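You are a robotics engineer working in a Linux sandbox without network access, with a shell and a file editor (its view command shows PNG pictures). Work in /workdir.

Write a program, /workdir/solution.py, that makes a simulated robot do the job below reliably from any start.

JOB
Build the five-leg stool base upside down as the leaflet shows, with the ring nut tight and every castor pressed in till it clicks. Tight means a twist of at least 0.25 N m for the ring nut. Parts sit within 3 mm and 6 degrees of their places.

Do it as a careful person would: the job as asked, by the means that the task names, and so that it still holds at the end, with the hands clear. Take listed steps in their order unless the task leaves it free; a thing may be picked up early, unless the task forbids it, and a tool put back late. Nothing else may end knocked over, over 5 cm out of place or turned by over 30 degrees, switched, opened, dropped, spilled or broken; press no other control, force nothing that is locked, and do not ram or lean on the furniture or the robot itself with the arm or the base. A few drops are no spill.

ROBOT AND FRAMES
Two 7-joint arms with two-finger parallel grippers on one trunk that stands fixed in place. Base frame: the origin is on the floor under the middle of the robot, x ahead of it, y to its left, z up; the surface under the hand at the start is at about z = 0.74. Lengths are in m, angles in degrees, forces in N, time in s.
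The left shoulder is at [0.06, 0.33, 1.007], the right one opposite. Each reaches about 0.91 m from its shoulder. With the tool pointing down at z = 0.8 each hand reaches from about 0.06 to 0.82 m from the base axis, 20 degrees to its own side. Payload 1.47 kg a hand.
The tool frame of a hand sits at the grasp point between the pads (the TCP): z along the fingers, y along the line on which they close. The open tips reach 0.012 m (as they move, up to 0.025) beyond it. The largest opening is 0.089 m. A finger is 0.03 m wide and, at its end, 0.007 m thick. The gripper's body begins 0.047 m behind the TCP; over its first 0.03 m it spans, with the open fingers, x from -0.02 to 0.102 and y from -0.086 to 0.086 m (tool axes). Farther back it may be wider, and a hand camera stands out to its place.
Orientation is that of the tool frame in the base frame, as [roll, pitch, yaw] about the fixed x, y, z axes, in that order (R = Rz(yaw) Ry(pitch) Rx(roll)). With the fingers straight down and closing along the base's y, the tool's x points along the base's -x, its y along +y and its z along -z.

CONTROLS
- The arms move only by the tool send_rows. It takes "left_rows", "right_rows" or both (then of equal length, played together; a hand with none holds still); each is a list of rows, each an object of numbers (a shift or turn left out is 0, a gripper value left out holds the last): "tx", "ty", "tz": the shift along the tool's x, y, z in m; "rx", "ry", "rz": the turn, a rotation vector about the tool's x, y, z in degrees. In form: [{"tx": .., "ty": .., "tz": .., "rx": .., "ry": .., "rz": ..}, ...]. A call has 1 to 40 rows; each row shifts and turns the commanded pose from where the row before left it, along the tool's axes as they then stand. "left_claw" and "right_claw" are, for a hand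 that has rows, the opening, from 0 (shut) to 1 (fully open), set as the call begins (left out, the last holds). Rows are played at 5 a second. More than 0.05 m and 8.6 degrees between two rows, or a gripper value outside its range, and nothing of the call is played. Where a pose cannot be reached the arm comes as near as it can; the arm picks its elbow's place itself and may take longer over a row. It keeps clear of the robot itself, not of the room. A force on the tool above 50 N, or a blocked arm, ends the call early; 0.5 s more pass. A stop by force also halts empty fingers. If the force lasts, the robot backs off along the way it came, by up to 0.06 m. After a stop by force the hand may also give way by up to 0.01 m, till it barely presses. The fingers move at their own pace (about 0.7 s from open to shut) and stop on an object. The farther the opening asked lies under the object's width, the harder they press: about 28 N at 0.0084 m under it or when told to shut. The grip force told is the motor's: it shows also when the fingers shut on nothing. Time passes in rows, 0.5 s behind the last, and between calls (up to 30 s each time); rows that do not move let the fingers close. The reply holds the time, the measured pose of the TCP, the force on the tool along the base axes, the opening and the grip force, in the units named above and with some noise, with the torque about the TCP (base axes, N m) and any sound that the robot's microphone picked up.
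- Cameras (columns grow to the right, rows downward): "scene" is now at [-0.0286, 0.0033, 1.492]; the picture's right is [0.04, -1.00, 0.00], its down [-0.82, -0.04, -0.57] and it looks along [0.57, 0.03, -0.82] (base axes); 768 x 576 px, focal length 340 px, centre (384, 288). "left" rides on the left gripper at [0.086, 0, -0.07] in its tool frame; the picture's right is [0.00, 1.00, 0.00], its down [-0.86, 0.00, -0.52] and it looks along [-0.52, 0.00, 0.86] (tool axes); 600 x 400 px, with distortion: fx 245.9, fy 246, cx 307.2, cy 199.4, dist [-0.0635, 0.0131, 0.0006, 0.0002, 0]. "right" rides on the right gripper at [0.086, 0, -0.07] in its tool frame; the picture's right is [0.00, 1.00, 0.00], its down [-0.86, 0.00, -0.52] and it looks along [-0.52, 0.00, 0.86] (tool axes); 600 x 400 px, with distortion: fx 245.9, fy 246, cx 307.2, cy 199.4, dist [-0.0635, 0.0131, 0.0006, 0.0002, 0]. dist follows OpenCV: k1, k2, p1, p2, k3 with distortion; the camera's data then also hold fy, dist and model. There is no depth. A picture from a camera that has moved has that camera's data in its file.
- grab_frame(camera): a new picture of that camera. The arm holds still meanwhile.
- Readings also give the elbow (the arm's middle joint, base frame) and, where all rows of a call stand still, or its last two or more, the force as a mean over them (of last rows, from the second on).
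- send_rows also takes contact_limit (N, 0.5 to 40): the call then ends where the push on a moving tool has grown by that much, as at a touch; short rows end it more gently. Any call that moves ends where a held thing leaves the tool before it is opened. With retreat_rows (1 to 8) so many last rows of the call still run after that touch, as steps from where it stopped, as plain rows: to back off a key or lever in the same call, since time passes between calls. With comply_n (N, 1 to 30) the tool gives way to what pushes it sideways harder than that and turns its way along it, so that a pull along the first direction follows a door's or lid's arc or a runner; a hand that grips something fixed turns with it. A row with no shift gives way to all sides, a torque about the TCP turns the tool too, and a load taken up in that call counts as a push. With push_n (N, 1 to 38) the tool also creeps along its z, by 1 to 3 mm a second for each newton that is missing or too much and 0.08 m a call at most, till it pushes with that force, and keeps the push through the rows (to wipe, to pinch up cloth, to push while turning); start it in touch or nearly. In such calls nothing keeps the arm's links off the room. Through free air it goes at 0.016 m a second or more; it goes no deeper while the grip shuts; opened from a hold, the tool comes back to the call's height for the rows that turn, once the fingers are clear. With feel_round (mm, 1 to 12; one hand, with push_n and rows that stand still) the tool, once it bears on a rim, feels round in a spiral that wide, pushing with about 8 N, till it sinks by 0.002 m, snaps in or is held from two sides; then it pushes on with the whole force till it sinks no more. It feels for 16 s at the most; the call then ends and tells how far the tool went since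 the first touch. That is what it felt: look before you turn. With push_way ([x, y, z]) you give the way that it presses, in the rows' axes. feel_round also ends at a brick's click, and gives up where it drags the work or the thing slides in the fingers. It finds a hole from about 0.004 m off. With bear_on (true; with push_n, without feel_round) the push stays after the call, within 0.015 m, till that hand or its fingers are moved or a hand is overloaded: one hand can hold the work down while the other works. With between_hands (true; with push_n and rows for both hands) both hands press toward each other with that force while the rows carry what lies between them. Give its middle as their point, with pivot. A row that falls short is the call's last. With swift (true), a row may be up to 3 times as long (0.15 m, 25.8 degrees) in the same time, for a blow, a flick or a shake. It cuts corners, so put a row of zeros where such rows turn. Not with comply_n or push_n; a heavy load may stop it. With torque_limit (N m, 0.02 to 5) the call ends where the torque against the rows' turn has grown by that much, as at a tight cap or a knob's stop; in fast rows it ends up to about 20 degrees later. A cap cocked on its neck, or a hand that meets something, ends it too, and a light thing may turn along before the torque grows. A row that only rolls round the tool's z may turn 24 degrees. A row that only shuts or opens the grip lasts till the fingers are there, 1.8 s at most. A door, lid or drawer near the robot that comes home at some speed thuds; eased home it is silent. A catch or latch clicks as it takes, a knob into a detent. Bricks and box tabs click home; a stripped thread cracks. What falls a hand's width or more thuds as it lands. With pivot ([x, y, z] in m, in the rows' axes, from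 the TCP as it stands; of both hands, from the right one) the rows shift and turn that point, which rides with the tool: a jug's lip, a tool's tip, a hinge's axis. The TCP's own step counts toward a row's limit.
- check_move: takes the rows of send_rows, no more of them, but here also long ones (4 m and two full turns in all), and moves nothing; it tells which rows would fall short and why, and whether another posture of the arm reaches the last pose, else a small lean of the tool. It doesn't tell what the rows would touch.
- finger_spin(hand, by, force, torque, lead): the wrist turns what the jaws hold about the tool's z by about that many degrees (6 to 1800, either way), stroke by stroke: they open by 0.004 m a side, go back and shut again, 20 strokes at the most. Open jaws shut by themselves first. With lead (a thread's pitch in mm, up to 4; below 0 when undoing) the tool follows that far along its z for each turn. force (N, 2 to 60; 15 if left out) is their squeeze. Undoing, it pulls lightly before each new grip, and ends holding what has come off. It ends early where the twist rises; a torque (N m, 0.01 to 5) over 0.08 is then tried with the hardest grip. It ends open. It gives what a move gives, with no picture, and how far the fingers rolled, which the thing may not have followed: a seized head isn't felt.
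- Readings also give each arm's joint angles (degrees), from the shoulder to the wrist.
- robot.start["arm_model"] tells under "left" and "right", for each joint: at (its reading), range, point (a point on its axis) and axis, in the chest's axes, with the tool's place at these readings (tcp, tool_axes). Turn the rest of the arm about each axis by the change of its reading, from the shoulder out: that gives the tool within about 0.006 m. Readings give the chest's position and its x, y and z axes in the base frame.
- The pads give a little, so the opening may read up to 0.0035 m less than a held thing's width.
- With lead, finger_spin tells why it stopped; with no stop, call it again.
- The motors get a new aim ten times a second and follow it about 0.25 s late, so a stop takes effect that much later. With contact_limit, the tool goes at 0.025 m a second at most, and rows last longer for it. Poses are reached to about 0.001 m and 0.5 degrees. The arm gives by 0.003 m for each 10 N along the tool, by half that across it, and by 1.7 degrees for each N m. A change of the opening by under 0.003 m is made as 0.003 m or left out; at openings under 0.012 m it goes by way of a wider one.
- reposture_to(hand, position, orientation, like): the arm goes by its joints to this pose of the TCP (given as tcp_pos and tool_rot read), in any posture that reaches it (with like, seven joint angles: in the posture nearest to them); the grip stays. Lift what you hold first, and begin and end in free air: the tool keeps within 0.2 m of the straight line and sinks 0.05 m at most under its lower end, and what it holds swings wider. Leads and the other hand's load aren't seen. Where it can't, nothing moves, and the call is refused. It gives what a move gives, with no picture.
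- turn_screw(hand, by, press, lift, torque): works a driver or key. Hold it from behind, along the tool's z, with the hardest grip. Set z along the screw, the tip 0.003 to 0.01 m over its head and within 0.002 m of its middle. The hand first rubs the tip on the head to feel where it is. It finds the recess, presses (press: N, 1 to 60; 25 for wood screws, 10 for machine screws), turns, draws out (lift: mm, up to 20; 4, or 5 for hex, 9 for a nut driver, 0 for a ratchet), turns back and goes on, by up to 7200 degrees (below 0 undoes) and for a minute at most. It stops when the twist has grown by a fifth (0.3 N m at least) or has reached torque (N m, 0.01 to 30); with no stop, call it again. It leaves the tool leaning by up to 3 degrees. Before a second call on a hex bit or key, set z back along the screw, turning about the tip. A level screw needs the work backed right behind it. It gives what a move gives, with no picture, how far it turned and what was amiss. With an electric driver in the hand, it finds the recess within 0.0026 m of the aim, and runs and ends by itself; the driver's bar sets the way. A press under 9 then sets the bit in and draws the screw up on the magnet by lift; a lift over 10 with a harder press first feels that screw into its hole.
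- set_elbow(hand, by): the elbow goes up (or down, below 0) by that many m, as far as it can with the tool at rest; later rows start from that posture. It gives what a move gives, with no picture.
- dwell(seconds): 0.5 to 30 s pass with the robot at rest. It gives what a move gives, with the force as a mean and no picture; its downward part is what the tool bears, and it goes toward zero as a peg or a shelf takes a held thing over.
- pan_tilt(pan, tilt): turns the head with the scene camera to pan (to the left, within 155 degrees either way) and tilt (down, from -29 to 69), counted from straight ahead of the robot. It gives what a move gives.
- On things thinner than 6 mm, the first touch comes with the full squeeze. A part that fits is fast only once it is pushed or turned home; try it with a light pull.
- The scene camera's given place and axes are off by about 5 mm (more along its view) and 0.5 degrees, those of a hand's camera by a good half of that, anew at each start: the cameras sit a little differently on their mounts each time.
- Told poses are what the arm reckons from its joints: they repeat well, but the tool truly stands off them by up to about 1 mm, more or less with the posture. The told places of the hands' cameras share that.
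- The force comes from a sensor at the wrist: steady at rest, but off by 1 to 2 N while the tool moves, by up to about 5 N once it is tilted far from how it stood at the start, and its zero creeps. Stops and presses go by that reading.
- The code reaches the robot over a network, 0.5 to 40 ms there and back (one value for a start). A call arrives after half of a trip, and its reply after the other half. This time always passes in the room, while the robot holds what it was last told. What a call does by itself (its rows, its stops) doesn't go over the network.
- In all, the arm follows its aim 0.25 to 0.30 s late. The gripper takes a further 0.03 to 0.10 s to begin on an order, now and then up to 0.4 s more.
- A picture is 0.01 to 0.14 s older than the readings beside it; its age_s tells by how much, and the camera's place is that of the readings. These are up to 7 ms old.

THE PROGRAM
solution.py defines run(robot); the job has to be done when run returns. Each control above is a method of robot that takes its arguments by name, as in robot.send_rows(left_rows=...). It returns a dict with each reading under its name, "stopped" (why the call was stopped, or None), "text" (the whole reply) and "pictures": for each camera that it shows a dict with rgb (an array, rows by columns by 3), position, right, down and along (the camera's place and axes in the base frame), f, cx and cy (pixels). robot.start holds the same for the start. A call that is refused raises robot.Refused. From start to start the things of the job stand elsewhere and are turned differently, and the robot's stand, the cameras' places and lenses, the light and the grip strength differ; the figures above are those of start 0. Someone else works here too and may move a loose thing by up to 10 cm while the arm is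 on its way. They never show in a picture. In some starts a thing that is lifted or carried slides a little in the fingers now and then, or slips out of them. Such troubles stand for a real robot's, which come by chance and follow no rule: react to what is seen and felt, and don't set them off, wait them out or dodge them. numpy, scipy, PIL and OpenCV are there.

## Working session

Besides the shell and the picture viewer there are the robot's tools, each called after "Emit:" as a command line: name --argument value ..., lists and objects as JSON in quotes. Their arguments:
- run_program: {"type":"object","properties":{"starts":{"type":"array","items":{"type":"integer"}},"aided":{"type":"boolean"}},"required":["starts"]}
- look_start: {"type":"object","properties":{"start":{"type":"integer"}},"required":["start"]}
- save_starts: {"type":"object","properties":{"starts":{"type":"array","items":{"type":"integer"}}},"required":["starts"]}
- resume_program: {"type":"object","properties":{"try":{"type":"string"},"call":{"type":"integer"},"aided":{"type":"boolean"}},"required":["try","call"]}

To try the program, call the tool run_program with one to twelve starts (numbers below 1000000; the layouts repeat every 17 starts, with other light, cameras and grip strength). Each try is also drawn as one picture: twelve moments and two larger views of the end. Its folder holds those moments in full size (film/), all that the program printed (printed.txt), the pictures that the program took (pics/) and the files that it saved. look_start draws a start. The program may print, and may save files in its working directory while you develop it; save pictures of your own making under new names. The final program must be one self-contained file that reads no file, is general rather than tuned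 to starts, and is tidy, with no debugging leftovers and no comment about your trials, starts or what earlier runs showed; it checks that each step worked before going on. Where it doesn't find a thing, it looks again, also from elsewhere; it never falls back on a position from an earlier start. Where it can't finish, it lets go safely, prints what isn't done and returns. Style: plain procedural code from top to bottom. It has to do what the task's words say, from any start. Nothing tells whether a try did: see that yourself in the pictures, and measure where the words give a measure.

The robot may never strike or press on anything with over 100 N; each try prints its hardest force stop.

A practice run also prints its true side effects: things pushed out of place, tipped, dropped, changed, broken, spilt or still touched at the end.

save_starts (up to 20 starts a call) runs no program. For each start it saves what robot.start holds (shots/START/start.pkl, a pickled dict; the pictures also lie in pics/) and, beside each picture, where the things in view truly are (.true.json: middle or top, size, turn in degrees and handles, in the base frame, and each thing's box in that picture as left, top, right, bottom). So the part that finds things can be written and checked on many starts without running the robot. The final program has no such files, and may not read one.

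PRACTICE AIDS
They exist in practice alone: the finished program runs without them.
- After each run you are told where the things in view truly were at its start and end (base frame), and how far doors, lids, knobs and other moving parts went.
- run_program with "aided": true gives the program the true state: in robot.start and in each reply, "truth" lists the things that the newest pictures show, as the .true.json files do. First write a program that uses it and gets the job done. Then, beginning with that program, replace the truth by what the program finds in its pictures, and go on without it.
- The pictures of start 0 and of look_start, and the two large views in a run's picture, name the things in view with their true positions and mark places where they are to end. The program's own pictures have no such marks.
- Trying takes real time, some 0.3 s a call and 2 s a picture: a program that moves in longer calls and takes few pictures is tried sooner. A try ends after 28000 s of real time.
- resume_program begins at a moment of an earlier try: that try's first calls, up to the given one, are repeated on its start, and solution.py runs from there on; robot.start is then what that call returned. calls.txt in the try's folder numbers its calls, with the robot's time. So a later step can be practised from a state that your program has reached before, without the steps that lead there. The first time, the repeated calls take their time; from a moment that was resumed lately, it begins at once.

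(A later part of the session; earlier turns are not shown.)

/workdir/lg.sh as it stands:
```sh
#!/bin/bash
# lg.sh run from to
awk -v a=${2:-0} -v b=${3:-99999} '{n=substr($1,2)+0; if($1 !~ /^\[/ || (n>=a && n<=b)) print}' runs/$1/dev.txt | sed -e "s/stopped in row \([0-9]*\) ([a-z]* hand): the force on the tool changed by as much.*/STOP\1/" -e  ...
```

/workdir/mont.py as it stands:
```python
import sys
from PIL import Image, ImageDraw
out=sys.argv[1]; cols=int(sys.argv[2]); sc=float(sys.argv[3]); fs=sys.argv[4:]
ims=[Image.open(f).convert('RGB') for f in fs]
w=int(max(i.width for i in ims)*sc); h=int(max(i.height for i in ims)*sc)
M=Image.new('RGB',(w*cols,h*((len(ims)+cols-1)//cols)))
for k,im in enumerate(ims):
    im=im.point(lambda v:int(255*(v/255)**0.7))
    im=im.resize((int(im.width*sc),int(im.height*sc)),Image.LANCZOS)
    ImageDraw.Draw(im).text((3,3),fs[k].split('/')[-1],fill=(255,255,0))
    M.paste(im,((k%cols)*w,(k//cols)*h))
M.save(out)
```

```bash
cd /workdir && cat src/j_job.py
```

```text
# ---------------------------------------------------------------- the survey

COUNTS = {"tray": 1, "board": 1, "hub": 1, "plate": 1, "nut": 1, "leg": 5, "insert": 5, "castor": 5}


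def guess_room(view):
    """The table's front edge and the wall at its right, roughly, from the head's first picture."""
    xs, ys = np.arange(0.12, 1.2, 0.003), np.arange(-0.75, 0.8, 0.003)
    spots = pixels(view, apply(inverse(camera_of(view)), grid_of(xs, ys, ROOM["table"])))
    image = np.log(sample(view["rgb"].astype(np.float32), spots).mean(2) + 10)
    step = np.median(ndimage.gaussian_filter1d(image[:, (ys > -0.15) & (ys < 0.3)], 1, axis=0, order=1), axis=1)
    front = xs[(xs < 0.5) & (step >= min(0.08, step[xs < 0.5].max()))][-1]
    crease = np.median(ndimage.gaussian_filter1d(image[(xs > front + 0.02) & (xs < front + 0.75)], 2.5, order=2), axis=0)
    ROOM.update(front=front, wall=ys[np.argmax(crease * (ys < -0.42))] + 0.012,
                leaflet=shift(front + 0.44, 0.05, ROOM["table"]) @ turn(Y, 30))


def measure_room(volume):
    """The front edge, the wall and the leaflet, from the pictures of the whole table."""
    edges = volume["paints"][PAINTS.index("edge"), 0]
    xs, ys = (low + VOXEL * np.arange(size) for low, size in zip(volume["low"], edges.shape))
    across = np.median(edges[:, (ys > -0.2) & (ys < 0.4)], 1) * (np.abs(xs - ROOM["front"]) < 0.03)
    along = np.median(edges[(xs > ROOM["front"]) & (xs < ROOM["front"] + 0.5)], 0) * (np.abs(ys - ROOM["wall"]) < 0.03)
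    if across.max() > 40:
        ROOM["front"] = xs[across > across.max() / 2][-1] - 0.004
    if along.max() > 20:
        ROOM["wall"] = ys[along > along.max() / 2].mean() + 0.006
    frames = [frame for _, frame in guesses(volume, "leaflet") if frame[0, 3] > ROOM["front"] + 0.35]
    if frames:
        leaflet = {"kind": "leaflet", "pose": frames[0]}
        ROOM["leaflet"] = refit(leaflet, volume["views"], (10, 10, 1, 0.2, 1, 3), (16, 10, 6, 3))["pose"]


def note_parts(volume, *kinds):
    """Add the parts of these kinds that are still missing, as far as the pictures show them."""
    for kind in kinds:
        if len(parts_of(kind)) < COUNTS[kind]:
            ROOM["parts"] += find(volume, kind, COUNTS[kind] - len(parts_of(kind)), things_but())


def missing_kinds():
    return [kind for kind, count in COUNTS.items() if len(parts_of(kind)) < count]


def look_for_missing(views):
    """Look more closely at one stretch of the table after another while parts are missing."""
    for x, y in ((0.1, ROOM["wall"] + 0.12), (0.38, ROOM["wall"] + 0.12), (0.42, -0.15), (0.1, -0.1),
                 (0.42, 0.45), (0.12, 0.5), (0.3, 0.15)):
        if missing_kinds():
            point = np.array([ROOM["front"] + x, y, ROOM["table"]])
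            views = views + look_around(nearer_hand(point), point, 0.3, 3)
            note_parts(paint_volume(views, point[:2] - 0.22, point[:2] + 0.22), *missing_kinds())


def survey():
    """Find the room and the hub, learn from the hub how the cameras sit, then find the other parts."""
    for _ in range(4):
        ROOM["parts"] = []
        views = look_everywhere()
        volume = whole_table(views)
        measure_room(volume)
        note_parts(volume, "hub")
        for hub in parts_of("hub"):
            close = [look_around(hand, middle_of(hub), 0.23, 4) for hand in HANDS]
            if all(pictures and calibrate(pictures, hub) for pictures in close):
                note_found(hub, level_fit(hub, close[0] + close[1], []))
                calibrate(views[-1:], hub)
                views += close[0] + close[1]
                note_parts(whole_table(views), *COUNTS)
                look_for_missing(views)
                return
    raise Failed("the hub is not to be found")


# ---------------------------------------------------------------- the steps

def choose_site():
    """Where to build: clear of other things, on the table, and with every socket in easy reach."""
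    sites = np.array([shift(x, y, ROOM["table"]) @ turn(Z, yaw) for x in ROOM["front"] + np.arange(0.16, 0.32, 0.01)
                      for y in np.arange(-0.08, 0.2, 0.01) for yaw in range(0, 72, 6)])
    points = apply(sites, np.array([(seat @ shift(x, 0, 0.008))[:3, 3] for seat in LEG_SEATS
                                    for x in np.linspace(0.02, 0.2024, 10)]))
    sockets = points[:, 9::10]

    def short(values, least, scale):
        return (np.maximum(0, least - values) / scale) ** 2

    cost = short(gap_to(parts_of(*BOARDS), points).min(1), 0.034, 0.005)
    cost += short(sockets[..., 0].min(1), ROOM["front"] + 0.005, 0.012)
    cost += short(room_gap(sockets + 0.12 * Z).min(1), 0.11, 0.025)
    for part in parts_of("plate", "nut", "insert", "castor"):
        cost += np.minimum(8, short(gap_to([part], points, 0.05).min(1), 0.045, 0.008))
    cost += short(gap_to(parts_of("leg"), sites[:, :3, 3] + 0.01 * Z, 0.1), 0.09, 0.005)
    reaches = [length((sockets - shoulder(hand))[..., :2]) for hand in HANDS]
    left, right = (short(0.66, reach, 0.08) + short(0.76, reach, 0.02) + short(reach, 0.34, 0.06) for reach in reaches)
    cost += np.minimum(left + 1.5, right).sum(1)
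    best = np.argsort(cost)[:180:3]
    seats = (sites[best, None] @ np.array(LEG_SEATS) @ CASTOR_SEAT).reshape(-1, 4, 4)
    pressing = efforts(seats, PRESSING, parts_of(*BOARDS)).min((0, 2)).reshape(-1, 5)
    return sites[best[np.argmin(cost[best] + np.minimum(pressing, 50).sum(1))]]


def persist(step, part):
    """Do a step with a part, and try again after a mishap."""
    for attempt in range(7):
        try:
            if attempt:
                recover(part, attempt in (2, 5))
            return step(part)
        except Failed as trouble:
            print(f"Trouble: {trouble}.")
            part["mishaps"] += 1
    raise Failed(f"the {part['kind']} could not be fitted")


def next_part(kind):
    """The loose part of this kind that is easiest to take; legs that lie in the way come first."""
    if len(parts_of(kind)) == COUNTS[kind] == 1:
        return parts_of(kind)[0]
    if not parts_of(kind, state="loose"):
        note_parts(whole_table(look_everywhere()), kind)
        look_for_missing([])
    loose, ghosts = parts_of(kind, state="loose"), [{"kind": "leg", "pose": pose_of(slot)} for slot in free_slots()]
    require(loose, f"no {kind} is to be found")

    def trouble(part):
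        return min(ease_of(part), 20) + 200 * gap_to(ghosts, apply(part["pose"], MODELS[kind]["skin"][:200]), 0.03).min()

    return min(loose, key=trouble) if loose[1:] else loose[0]


def free_slots():
    hub = parts_of("hub")[0]
    slots = [place_at(seat, hub) for seat in LEG_SEATS]
    return [slot for slot in slots if all(leg["kind"] != "leg" or turn_between(leg["pose"], pose_of(slot)) > 30
                                          for leg in riders_of(hub))]


def leg_for(part):
    """The leg for an insert or castor: where it stands already, else the farthest, or after a mishap the nearest."""
    def rank(leg):
        socket = (leg["pose"] @ SOCKET)[:3, 3]
        reach = length(socket - shoulder("right"))
        return length((part["pose"][:3, 3] - socket)[:2]) > 0.012, reach if part["mishaps"] else -reach

    return min((leg for leg in parts_of("leg") if all(rider["kind"] != part["kind"] for rider in riders_of(leg))), key=rank)


def any_way_round(seat, base):
    return [place_at(seat @ turn(Z, angle), base) for angle in ROUND]


def height_over_seat(hand, part, place):
    """How far a part that was let go stands over its seat, by the pictures; inf where they don't show it."""
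    views = [look(hand)]
    for _ in range(2):
        fits = []
        for height in (0, 0.005, 0.01):
            part["pose"] = shift(z=height) @ pose_of(place)
            fits.append(fit_together(place["base"], views, (part, (0.3, 0.3, 3, 0.3, 0.3, 1.5)))["riders"][-1])
        fit = max(fits, key=lambda fit: fit["share"])
        if fit["share"] > 0.33:
            height = fit["pose"][2, 3] - pose_of(place)[2, 3]
            part["pose"] = shift(z=height) @ pose_of(place)
            return height
        views = look_around(hand, pose_of(place)[:3, 3], 0.24, 2) or views
    part["pose"] = pose_of(place)
    return np.inf


def seat_under(part, places, height):
    """The place, if any, at which the part already stands, up to height over it."""
    def holds(place):
        miss = (part["pose"] - pose_of(place))[:3, 3]
        return length(miss[:2]) < 0.005 and -0.015 < miss[2] < height and turn_between(part["pose"], pose_of(place)) < 10

    return next(filter(holds, places), None)


def note_built(part, place):
    part.update(pose=pose_of(place), base=place["base"], seat=place["seat"], state="built", firm=True)


def set_hub(hub):
    site = choose_site()
    put(*bring(hub, [place_at(site @ turn(Z, 72 * k)) for k in range(5)]))
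    require(length((hub["pose"] - site)[:3, 3]) < 0.01, "the hub is not at its place")


def drop_in(part, seats, allowed, beyond):
    """Lower a part till it is so far beyond one of its seats, let go, and see that it lies there; returns the seat."""
    place = seat_under(part, seats, allowed)
    if not place:
        goals = [{**seat, "seat": seat["seat"] @ shift(z=max(0, -beyond))} for seat in seats]
        hand, goal = bring(part, goals)
        line_up(hand, goal)
        require(lower(hand, goal, max(0, beyond)) < 0.006, f"the {part['kind']} did not go in")
        let_go(hand)
        place = next(seat for seat, above in zip(seats, goals) if above is goal)
        require(height_over_seat(hand, part, place) < allowed, f"the {part['kind']} does not lie in its place")
    return place


def fit_leg(leg):
    def gap(slot, things):
        return gap_to(things, apply(pose_of(slot), MODELS["leg"]["skin"][:400])).min()

    others = without(loose_parts(), leg)
    while all(gap(slot, others) < 0.006 for slot in free_slots()):
        put_aside(min(others, key=lambda thing: gap(free_slots()[0], [thing])))
    note_built(leg, drop_in(leg, [slot for slot in free_slots() if gap(slot, others) >= 0.006], 0.003, 0.004))


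def fit_plate(plate):
    note_built(plate, drop_in(plate, any_way_round(shift(z=0.046), parts_of("hub")[0]), 0.004, 0.004))


def start_nut(nut):
    note_built(nut, drop_in(nut, any_way_round(shift(z=0.068), parts_of("hub")[0]), 0.004, 0.001))


def steady(legs, degrees, hands, room=0.0):
    """Shut a hand round the outer half of one of these legs, swinging it in its slot; returns that hand.

    Room may be left round the hub's axis for the other hand.
    """
    swung = shift(0.015) @ turn(Z, degrees) @ shift(-0.015)
    grasps = [{**grasp, "open": grasp["open"] + 0.016} for grasp in GRASPS["leg"] if grasp["use"] == "carry"]
    cost = efforts([leg["pose"] @ swung for leg in legs], grasps, things_but(*legs))
    cost[[hand not in hands for hand in HANDS]] = np.inf
    for k, grasp in enumerate(grasps):
        points = apply(LEG_SEATS[0] @ grasp["pose"], np.vstack([hand_points(0.03), [(-0.05, 0, -0.3), (0.05, 0, -0.3)]]))
        cost[..., k] -= 2 * grasp["cost"]
        if length(points[points[:, 2] > 0.085, :2]).min() < room or grasp["pose"][0, 3] < 0.09:
            cost[..., k] = np.inf
    for side, which, best in zip(*np.unravel_index(np.argsort(cost, None)[:6], cost.shape)):
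        hand, leg, grasp = HANDS[side], legs[which], grasps[best]
        if np.isfinite(cost[side, which, best]) and approach(hand, leg["pose"] @ swung @ grasp["pose"], grasp["open"]):
            require(see(leg, [look(hand)]), "a leg is not where it was")
            close_in(hand, leg["pose"] @ swung @ grasp["pose"])
            require(opening(hand) > 0.02, "the leg was not gripped")
            move(leg, leg["pose"] @ swung)
            return hand
    raise Failed("a leg cannot be held")


def screw_nut(nut):
    """One hand holds a leg at the end of its play while the other turns the nut down till it is tight."""
    hub, hand = nut["base"], nearer_hand(nut["pose"][:3, 3])
    legs = [leg for leg in parts_of("leg") if leg["pose"][1, 0] * ROBOT["arm"][hand]["side"] > 0.2]
    helper = steady(legs, 2.2, [other(hand)], 0.125)
    depth = GRASPS["nut"][0]["pose"][2, 3]
    heading = heading_of(hub["pose"][:3, 3] - shoulder(hand)) + 120

    def start(rise):
        return downward((*hub["pose"][:2, 3], nut["pose"][2, 3] + depth + rise), heading)

    set_opening(hand, 0.07)
    go(hand, start(0.06), start(0))
    close_in(hand, start(0))
    for _ in range(16):
        require(abs(opening(hand) - 0.055) < 0.004, "the nut was not gripped")
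        before = tool(hand)[2, 3]
        stopped = play(hand, [{"rz": 6}] * 40, push_n=2, torque_limit=0.2)
        nut["pose"] = shift(z=tool(hand)[2, 3] - before) @ nut["pose"]
        if stopped and twist_up(hand):
            break
        set_opening(hand, 0.07)
        require(swing(hand, start(0), postures_for(hand, start(0)[None], near=joints(hand))[0][0]), "the wrist is stuck")
        set_opening(hand, 0)
    else:
        raise Failed("the nut does not get tight")
    back_off(hand, 0.07)
    back_off(helper, 0.055)
    require(height_over_seat(hand, nut, place_at(shift(z=0.062), hub)) < 0.003, "the nut is not down on the plate")


def twist_up(hand):
    """Turn on in small steps till the wrist keeps a twist well over the one asked for."""
    twists = []
    for _ in range(10):
        play(hand, [{"rz": 1}] * 2 + [{}] * 3)
        twists.append(reading(hand, "wrist_torque")[2])
        if min(twists[-2:]) > 0.4 and twists[1:]:
            return True
    return False


def fit_insert(insert):
    """Let an insert drop into its socket, and press it down if it stays high."""
    place = drop_in(insert, any_way_round(INSERT_SEAT, leg_for(insert)), 0.013, -0.01)
    if (insert["pose"] - pose_of(place))[2, 3] > 0.0025:
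        require(tamp(insert, pose_of(place)[:3, 3] + 0.0311 * Z, 8) < 0.003, "the insert does not go down")
    note_built(insert, place)


def check_inserts(castor):
    """An insert can come out with a castor that did not go in: see that it is in its socket, or fit it anew."""
    for leg in parts_of("leg"):
        for insert in riders_of(leg) if leg["doubted"] else []:
            insert.update(state="loose", base=None)
        leg["doubted"] = False
    for insert in parts_of("insert", state="loose"):
        if length(middle_of(castor) - middle_of(insert)) < 0.07:
            put_aside(castor)
        hunt(insert)
        persist(fit_insert, insert)


SWIVELS = np.arange(-180, 181, 15)


def swivel_efforts(castor, seat):
    """For each hand, swivel and grasp: the effort of turning a castor in its socket till it trails outward."""
    cost = efforts([pose_of(seat) @ turn(Z, angle) for angle in SWIVELS], PRESSING, things_but(castor))
    for half in (cost[:, 12:], cost[:, 12::-1]):
        half[:] = np.maximum.accumulate(half, axis=1)
    return cost + np.abs(SWIVELS)[:, None] / 90


def swivel(castor, seat):
    """Grip a castor that stands in its socket, and turn it till it trails outward; returns the hand."""
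    angle = heading_of((inverse(pose_of(seat)) @ castor["pose"])[:3, 0])
    castor.update(pose=pose_of(seat) @ shift(z=0.0015) @ turn(Z, angle), firm=True)
    cost = swivel_efforts(castor, seat)[:, np.abs(SWIVELS - angle).argmin()]
    for side, best in zip(*np.unravel_index(np.argsort(cost, None)[:4], cost.shape)):
        hand = HANDS[side]
        if np.isfinite(cost[side, best]) and grip(hand, castor, PRESSING[best]):
            rest = heading_of((inverse(tool(hand) @ castor["in_hand"]) @ pose_of(seat))[:3, 0])
            rest, count = (rest + angle + 180) % 360 - 180 - angle, int(abs(angle) / 6) + 2
            row = dict(zip(("rx", "ry", "rz"), (tool(hand)[2, :3] * rest / count).tolist()))
            play(hand, [row] * count + [{}], pivot=castor["in_hand"][:3, 3].tolist())
            require(turn_between(tool(hand) @ castor["in_hand"], pose_of(seat)) < 5, "the castor did not turn")
            return hand
    raise Failed("the castor cannot be turned")


def press_home(hand, castor, seat, stands):
    """Press a castor down till it clicks: in the grip or, if it stands by itself, also with the fingertips."""
    bear_down(hand, 27)
    require(clicked() or stands, "the castor did not click")
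    let_go(hand)
    castor["pose"] = pose_of(seat)
    if not clicked():
        tamp(castor, (pose_of(seat) @ WHEEL)[:3, 3] + 0.025 * Z, 36)
    require(clicked(), "the castor did not click")


def fit_castor(castor):
    """Stand a castor in its socket, turn it to trail outward if it doesn't, and press it till it clicks."""
    if not castor["firm"] and not castor["stops"]:
        hunt(castor)
    leg = leg_for(castor)
    seat = place_at(CASTOR_SEAT, leg)
    goals = [seat] + [place_at(CASTOR_SEAT @ turn(Z, angle), leg, STOP_COST + cost, ("fit", "carry"))
                      for angle, cost in zip(SWIVELS, swivel_efforts(castor, seat).min((0, 2))) if np.isfinite(cost)]
    stands, ROBOT["heard"] = bool(seat_under(castor, goals[1:], 0.01)), ""
    if not stands:
        check_inserts(castor)
        hand, place = bring(castor, goals)
        line_up(hand, place)
        leg["doubted"] = True
        height = lower(hand, place, 0.003)
        require(clicked() or -0.0012 < height < 0.018, "the castor is not in its socket")
        stands = not clicked() and (place is not seat or height > 0.01)
        if stands:
            let_go(hand)
    if stands:
        hand = swivel(castor, seat)
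    press_home(hand, castor, seat, stands or castor["mishaps"] > 2)
    leg["doubted"] = False
    note_built(castor, seat)


def crooked_legs(hub):
    """The legs that have swung in their slots, each with the degrees by which it has."""
    centre = hub["pose"][:3, 3] + 0.03 * Z
    views = look_around(nearer_hand(centre), centre, 0.31, 4)
    for leg in parts_of("leg"):
        move(leg, hub["pose"] @ leg["seat"])
    require(see(hub, views), "the stool is not where it was")
    crooked = []
    for leg, fit in zip(riders_of(hub), fit_together(hub, views)["riders"]):
        if leg["kind"] == "leg":
            require(fit["share"] > 0.25, "a leg does not show in its slot")
            crooked.append((leg, heading_of((inverse(leg["pose"]) @ fit["pose"])[:3, 0])))
            move(leg, fit["pose"])
    return [(leg, degrees) for leg, degrees in crooked if abs(degrees) > 0.8]


def straighten_legs(hub):
    """The legs have some play in their slots: bring those that have swung back to the middle of it."""
    for _ in range(3):
        crooked = crooked_legs(hub)
        if not crooked:
            return
        for leg, degrees in crooked:
            back_off(steady([leg], -degrees, HANDS), 0.055)


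def give_up():
    """Set down whatever is still held, gently."""
    for hand in list(ROBOT["held"]):
        glide(hand, shift(z=ROOM["table"] - tool(hand)[2, 3]) @ tool(hand), step=0.005, contact_limit=4)
        let_go(hand)


def begin(robot):
    ROBOT.update(link=robot, now=robot.start, mount={camera: np.eye(4) for camera in (*HANDS, "scene")})
    learn_arms(robot.start)
    guess_room(make_view("scene", robot.start["pictures"]["scene"]))
    travel("left", rest_pose("left"))
    park("right")
    park("left")


def steps():
    """The leaflet's steps, each with the kind of part that it is about."""
    return ([(set_hub, "hub")] + [(fit_leg, "leg")] * 5 + [(fit_plate, "plate"), (start_nut, "nut"), (screw_nut, "nut")]
            + [(straighten_legs, "hub")] + [(fit_insert, "insert")] * 5 + [(fit_castor, "castor")] * 5
            + [(straighten_legs, "hub")])


def run(robot):
    try:
        begin(robot)
        survey()
        for step, kind in steps():
            persist(step, next_part(kind))
        print("The stool base is built.")
    except Failed as trouble:
        print(f"Not done: {trouble}.")
        give_up()
    for hand in HANDS:
        travel(hand, rest_pose(hand))
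```

```bash
cd /workdir && ./lg.sh 024_start100 680 730 220; ls runs/024_start100 | head -50; ls runs/024_start100 | wc -l
```

```text
680 right {} F [-6.2 -1.5 20.1] w 48.0 z 829.4 Tz .02 heard: snap
683 FIT_CASTOR castor
683 grip right castor [704.2 -428.5 755] [-.1 0 1] fit cost 1.2 lean 3 w 48
688 see castor True [.54] [.2 -.3 0 0 0 .8]
690 right {cl: 5} F [-.6 0 -.7] w 59.2 z 824.1 Tz -.03 
691 gripped True w 48.0
694 line_up leg [365.9 64.3 762.3] lean 0 cost .0
696 held castor [.44] .44 [1.7 -.5 -1.8 .1 -.1 -.3] w 48.0
696 see leg True [.65] [.3 -4.8 0 0 0 -1.4]
699 held castor [.41] .41 [1.7 -.4 -1.7 .1 -.2 -.2] w 48.0
699 see leg True [.62] [-.5 -3.4 0 0 0 -1]
702 held castor [.43] .43 [1.4 -.7 -1.8 .2 -.2 -.2] w 48.0
702 see leg True [.6] [-.9 -6.4 0 0 0 -1.8]
702 offset [.4 -.5 60.1]
704 right {cl: 5 cn: 2} F [-.6 -.6 .8] w 48.0 z 834.7 Tz -.03 STOP10
704 lowered [-.2 .4 3.7]
706 press [-.3 .4 3.8] turn [0 .1 -.2]
707 right {} F [-4.3 -3.4 11.6] w 48.0 z 833.9 Tz -.1 
708 right {} F [-4.4 -4.9 18.1] w 48.0 z 833.1 Tz -.13 heard: snap
711 FIT_CASTOR castor
711 HUNT castor
724 fit castor 4 .53 [-.3 .9 .2] 
724 found castor .53 [-1.1 .3 .1 .7 .2 -.6] None
724 grip right castor [849.8 -495.7 768.2] [-.3 .9 .2] fetch cost 3.1 lean 45 w 72
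729 see castor True [.52] [0 -.4 .3 -.2 0 -.3]
c0071see.pkl
c0079held.pkl
c0085see.pkl
c0089see.pkl
c0098held.pkl
c0098see.pkl
c0101held.pkl
c0101see.pkl
c0104held.pkl
c0104see.pkl
c0107held.pkl
c0107see.pkl
c0117see.pkl
c0125held.pkl
c0125see.pkl
c0128held.pkl
c0128see.pkl
c0137see.pkl
c0145held.pkl
c0145see.pkl
c0148held.pkl
c0148see.pkl
c0151held.pkl
c0151see.pkl
c0160see.pkl
c0169held.pkl
c0169see.pkl
c0172held.pkl
c0172see.pkl
c0175held.pkl
c0175see.pkl
c0184see.pkl
c0199see.pkl
c0209hunt.pkl
c0213see.pkl
c0222held.pkl
c0222see.pkl
c0225held.pkl
c0225see.pkl
c0238see.pkl
c0246held.pkl
c0246see.pkl
c0249held.pkl
c0249see.pkl
c0258see.pkl
c0266held.pkl
c0266see.pkl
c0269held.pkl
c0269see.pkl
c0278see.pkl
291
```

```bash
cd /workdir && cat off.py; cat t45.py
```

```text
import pickle, glob, sys, time, re, traceback
for f in sorted(glob.glob('/workdir/src/[a-z]_*.py')): exec(compile(open(f).read(),f,'exec'))
def r1(x,k=1000): return np.round(np.asarray(x)*k,1).tolist()
def six(T): return r1(T[:3,3])+r1(Rotation.from_matrix(T[:3,:3]).as_rotvec(degrees=True),1)
def dsix(A,B): return r1(B[:3,3]-A[:3,3])+r1(Rotation.from_matrix(B[:3,:3]@A[:3,:3].T).as_rotvec(degrees=True),1)
def fat(v):
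    v.setdefault('load',[])
    smooth=cv2.GaussianBlur(v['rgb'].astype(np.float32),(0,0),0.7); v['slopes']=[np.rint(cv2.Sobel(smooth,cv2.CV_32F,dx,1-dx,scale=2)).astype(np.int16) for dx in (1,0)]; return v
def load_case(path):
    (n,room,rob,now),k,views=pickle.load(open(glob.glob(path)[0],'rb')); ROOM.update(room); ROBOT.update(rob); ROBOT['now']=now
    return (ROOM['parts'][k[0]] if k else None),[fat(v) for v in views]
TRUTH={}
for l in open('/workdir/v/truth.txt'):
    if l.startswith('start'): cur=TRUTH.setdefault(int(l.split()[1]),[])
    else:
        m=re.match(r'\s+\w+ (\w+) (\[.*?\]) (\[.*?\]) (\S+) (\S+)',l); cur.append((m[1],np.array(eval(m[2])),float(m[4]),float(m[5])))
def box_middle(p): s=MODELS[p['kind']]['skin']; return apply(p['pose'],(s.max(0)+s.min(0))[None]/2)[0]
def gam(rgb,g=0.7): return (255*(rgb[:,:,::-1]/255.)**g).astype(np.uint8)
def grid(ims,cols,out):
    h=max(i.shape[0] for i in ims); w=max(i.shape[1] for i in ims); M=np.zeros((h*((len(ims)+cols-1)//cols),w*cols,3),np.uint8)
    for k,i in enumerate(ims): M[k//cols*h:k//cols*h+i.shape[0],k%cols*w:k%cols*w+i.shape[1]]=i
    cv2.imwrite(out,M)
def overlay(view,parts,c=None,size=None,px=500,others=(),text=''):
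    cam=camera_of(view)
    if c is None: s=px/600; M=np.array([[s,0,0],[0,s,0]]); sh=(px,int(view['rgb'].shape[0]*s))
    else:
        l=apply(inverse(cam),np.array(c)[None])[0]; uv=pixels(view,l); s=px/(size*view['focus'][0]/l[2]); M=np.array([[s,0,px/2-s*uv[0]],[0,s,px/2-s*uv[1]]]); sh=(px,px)
    im=cv2.warpAffine(gam(view['rgb']),M,sh,flags=cv2.INTER_CUBIC)
    for k,part in enumerate(parts):
        T=inverse(cam)@part['pose']; pts,_=seen_edges(view,part['kind'],T,[*others,*without(parts,part)])
        for u in pixels(view,apply(T,pts))@M[:,:2].T+M[:,2]: cv2.circle(im,(int(u[0]*8),int(u[1]*8)),7,((0,0,255),(0,255,0),(255,0,0))[min(k,2)],-1,cv2.LINE_AA,3)
    cv2.putText(im,text,(3,14),0,.5,(0,255,255)); return im
exec(open('off.py').read())
out=[]
for run in sorted(glob.glob('runs/02[34]_*')):
    L=open(run+'/dev.txt').read().split('\n'); step=None
    for i,l in enumerate(L):
        if 'FIT_' in l: step=l.split()[2]; first=[]
        if step=='FIT_CASTOR' and ' see leg ' in l: first.append(int(l[1:].split()[0]))
        if step=='FIT_CASTOR' and ' offset ' in l and first:
            r=[]
            for n in first:
                try: part,views=load_case(f'{run}/c{n:04d}see.pkl')
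                except Exception: continue
                if not see(part,views): continue
                f=fit_together(part,views)['riders']
                if f: r.append((round(float(f[0]['share']),2),round(float(tint(f[0],views,[part])),2)))
            out.append((max(r,default=(9,9)),r,run[-3:],n)); first=[]
for o in sorted(out)[:14]: print(*o)
print(len(out),np.median([o[0][0] for o in out]))
```

```bash
cd /workdir && python mont.py /tmp/m.png 2 0.8 runs/024_start100/o0696see.jpg runs/024_start100/o0702see.jpg && grep -h "see leg True" runs/024_*/dev.txt | awk '{print $NF}' | tr -d ']' | sort -n | awk '{a[NR]=$1} END{print NR; for(i=1;i<=12;i++) printf "%s ", a[i]; print ""; for(i=NR-12;i<=NR;i++) printf "%s ", a[i]}'
```

```text
381
-2.4 -1.8 -1.8 -1.6 -1.5 -1.4 -1.0 -1.0 -1.0 -1.0 -1.0 -0.9 
0.8 0.9 0.9 0.9 1.0 1.2 1.2 1.3 1.3 1.4 1.5 1.9 3.9 
```

View /tmp/m.png

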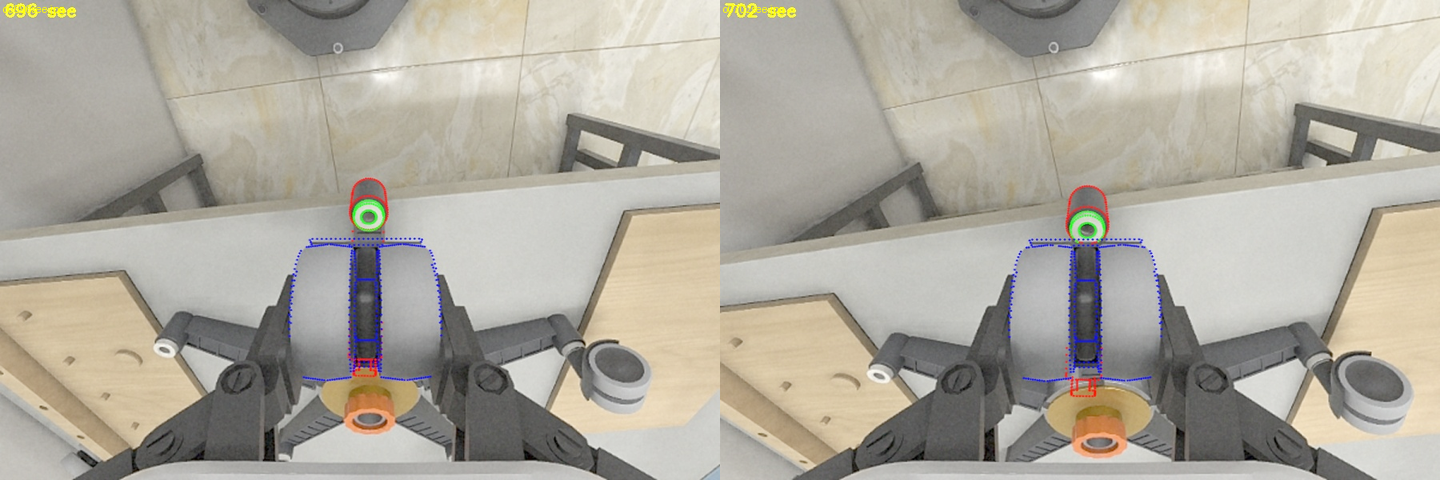

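```bash
cd /workdir && for k in leg plate nut insert; do echo $k; grep -h "height $k" runs/02[34]_*/dev.txt | sed -E 's/np.float64\(([^)]*)\)/\1/g' | awk '{print $NF, $5}' | sort -n | head -8 | tr '\n' ';'; echo; done; grep -h "tamp" runs/02[234]_*/dev.txt | awk '{print $4,$5}' | sort -k2 -n | tr '\n' ';'; echo; for k in leg plate nut insert castor hub; do echo $k; grep -h -E "gripped True|held $k" runs/02[34]_*/dev.txt | awk -v k=$k '/gripped True/{w=$NF} /held/{printf "%.1f\n", $NF-w}' | sort -n | awk '{a[NR]=$1} END{for(i=1;i<=8;i++) printf "%s ", a[i]; printf " ... "; for(i=NR-6;i<=NR;i++) printf "%s ", a[i]; print ""}'; done
```

```text
leg
0.26 -0.8;0.26 -1.8;0.27 -1.4;0.27 -1.5;0.31 -0.1;0.31 -1.0;0.36 -0.8;0.42 0.7;
plate
0.62 2.0;0.62 2.1;0.64 2.0;0.64 2.2;0.65 2.2;0.65 2.9;0.66 1.5;0.66 2.1;
nut
0.25 0.6;0.49 0.3;0.5 0.3;0.5 0.8;0.51 0.4;0.52 0.5;0.52 0.8;0.52 1.1;
insert
0.35 12.8;0.64 -0.3;0.65 4.0;0.66 1.5;0.67 1.3;0.67 3.6;0.67 5.6;0.68 -2.2;
castor -21.1;castor -20.5;castor -19.9;insert -5.3;insert -0.5;insert -0.3;insert -0.2;insert -0.1;insert 0.1;insert 0.2;insert 0.2;insert 0.2;insert 0.3;insert 0.6;insert 0.6;insert 0.6;insert 0.7;insert 0.8;insert 0.9;insert 1.0;insert 1.0;insert 1.0;insert 1.0;insert 1.0;insert 1.0;insert 1.0;insert 1.0;insert 1.1;insert 1.1;insert 1.2;insert 1.2;insert 1.2;insert 1.2;insert 1.2;insert 1.3;insert 1.3;insert 1.3;insert 1.3;insert 1.3;insert 1.3;insert 1.3;insert 1.4;insert 1.4;insert 1.4;insert 1.5;insert 1.5;insert 1.5;insert 1.6;insert 1.6;insert 1.6;insert 1.6;insert 1.6;insert 1.6;insert 1.7;insert 1.8;insert 1.8;insert 1.8;insert 1.8;insert 1.8;insert 1.9;insert 1.9;insert 1.9;insert 1.9;insert 2.0;insert 2.0;insert 2.1;insert 2.2;insert 2.2;insert 2.3;insert 2.4;insert 2.5;
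leg
-7.2 -3.6 -2.8 -0.4 -0.4 -0.4 -0.4 -0.4  ... 0.0 0.0 0.0 0.0 0.0 0.0 0.0 
plate
-0.4 -0.4 0.0 0.0 0.0 0.0 0.0 0.0  ... 0.0 0.0 0.0 0.0 0.0 0.0 0.0 
nut
0.0 0.0 0.0 0.0 0.0 0.0 0.0 0.0  ... 0.0 0.0 0.0 0.0 0.0 0.0 0.0 
insert
-3.3 -3.3 -3.3 -3.3 -3.2 -1.0 -1.0 -1.0  ... 0.0 0.0 0.0 0.0 0.0 0.0 0.0 
castor
-5.1 -4.0 -2.2 -1.7 -1.7 -1.7 -1.7 -1.1  ... 0.0 0.0 0.0 0.0 0.0 0.0 0.0 
hub
-0.8 -0.5 -0.4 -0.3 -0.3 -0.3 0.0 0.0  ... 0.0 0.0 0.0 0.0 0.0 0.0 0.0 
```

```bash
cd /workdir && for r in runs/02[34]_*; do awk -v r=$r '/ grip /{g=$0} /gripped True/{w=$NF} /line_up|  put /{m=$3} /held /{d=$NF-w; if(d<-0.9) print substr(r,6), $1, m, $4, $5, $6, d}' $r/dev.txt; done; grep -h "height insert" runs/02[34]_*/dev.txt | sed -E 's/np.float64\(([^)]*)\)/\1/g' | awk '{print $5}' | sort -n | awk '{a[NR]=$1} END{for(i=1;i<=NR;i+=5) printf "%s ", a[i]; print a[NR]}'
```

```text
023_start83 [243 line_up {} F [-0.2, -49.9
023_start83 [305 line_up {'push_n': 8, 'feel_round': -57
023_start83 [486 line_up insert [0.43] 0.43 -1
023_start83 [489 line_up insert [0.49] 0.49 -1
023_start83 [492 line_up insert [0.5] 0.5 -1
023_start83 [495 line_up insert [0.49] 0.49 -1
023_start83 [576 line_up right {} F -48
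023_start83 [895 put {} F [-0.7, -48
023_start83 [935 put castor [0.09] 0.21 -2.2
023_start83 [1128 line_up right {} F -48
023_start87 [77  left {} F -38
023_start87 [99  {} F [0.2, -37.6
023_start87 [996 line_up right {} F -48
023_start88 [393 line_up {'push_n': 8, 'feel_round': -23.2
023_start89 [757 put castor [0.6] 0.6 -5.1
023_start90 [769 line_up right {} F -48
023_start90 [851 put right {} F -48
023_start90 [1043 line_up castor [0.17] 0.42 -1.7
023_start90 [1046 line_up castor [0.52] 0.52 -1.7
023_start90 [1049 line_up castor [0.46] 0.46 -1.7
023_start90 [1052 line_up castor [0.5] 0.5 -1.7
023_start90 [1058 line_up {'push_n': 8, 'feel_round': -54.5
023_start92 [467 line_up {'push_n': 8, 'feel_round': -23.2
023_start92 [686 line_up {'push_n': 8, 'feel_round': -48
023_start97 [228 put leg [0.07] 0.4 -3.6
023_start97 [857 line_up {'push_n': 8, 'feel_round': -48
023_start99 [225 put leg [0.12] 0.37 -7.2
023_start99 [830 line_up {'push_n': 8, 'feel_round': -48
024_start100 [227 line_up {'push_n': 8, 'feel_round': -34.1
024_start100 [229 line_up {'push_n': 8, 'feel_round': -34.1
024_start100 [738 put castor [0.25] 0.52 -4
024_start102 [181 line_up {} F [-0.1, -33.8
024_start102 [526 line_up insert [0.14] 0.21 -3.3
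024_start102 [529 line_up insert [0.03] 0.36 -3.3
024_start102 [532 line_up insert [0.31] 0.54 -3.3
024_start102 [535 line_up insert [0.49] 0.49 -3.3
024_start103 [642 line_up {'push_n': 8, 'feel_round': -48
024_start108 [167 line_up left {} F -34.3
024_start110 [166 line_up {'push_n': 8, 'feel_round': -34.3
024_start110 [168 line_up {'push_n': 8, 'feel_round': -34.3
024_start110 [170 line_up {'push_n': 8, 'feel_round': -34.3
024_start112 [122 line_up left {} F -34.4
024_start112 [640 line_up right {} F -48
024_start112 [735 line_up {'push_n': 8, 'feel_round': -48
024_start115 [731 put castor [0.6] 0.6 -1.1
024_start90 [518 line_up {'push_n': 8, 'feel_round': -23.7
024_start99 [78  {} F [-0.2, -37.2
024_start99 [239 put leg [0.1] 0.39 -2.8
024_start99 [335 line_up {'push_n': 8, 'feel_round': -55.5
024_start99 [483 put insert [0.08] 0.24 -3.2
024_start99 [771 put left {} F -48
-2.2 0.3 1.0 1.1 1.4 1.5 1.6 1.8 1.9 2.0 2.3 2.7 3.1 3.9 4.5 5.0 5.3 6.2 7.6 8.5 12.8
```

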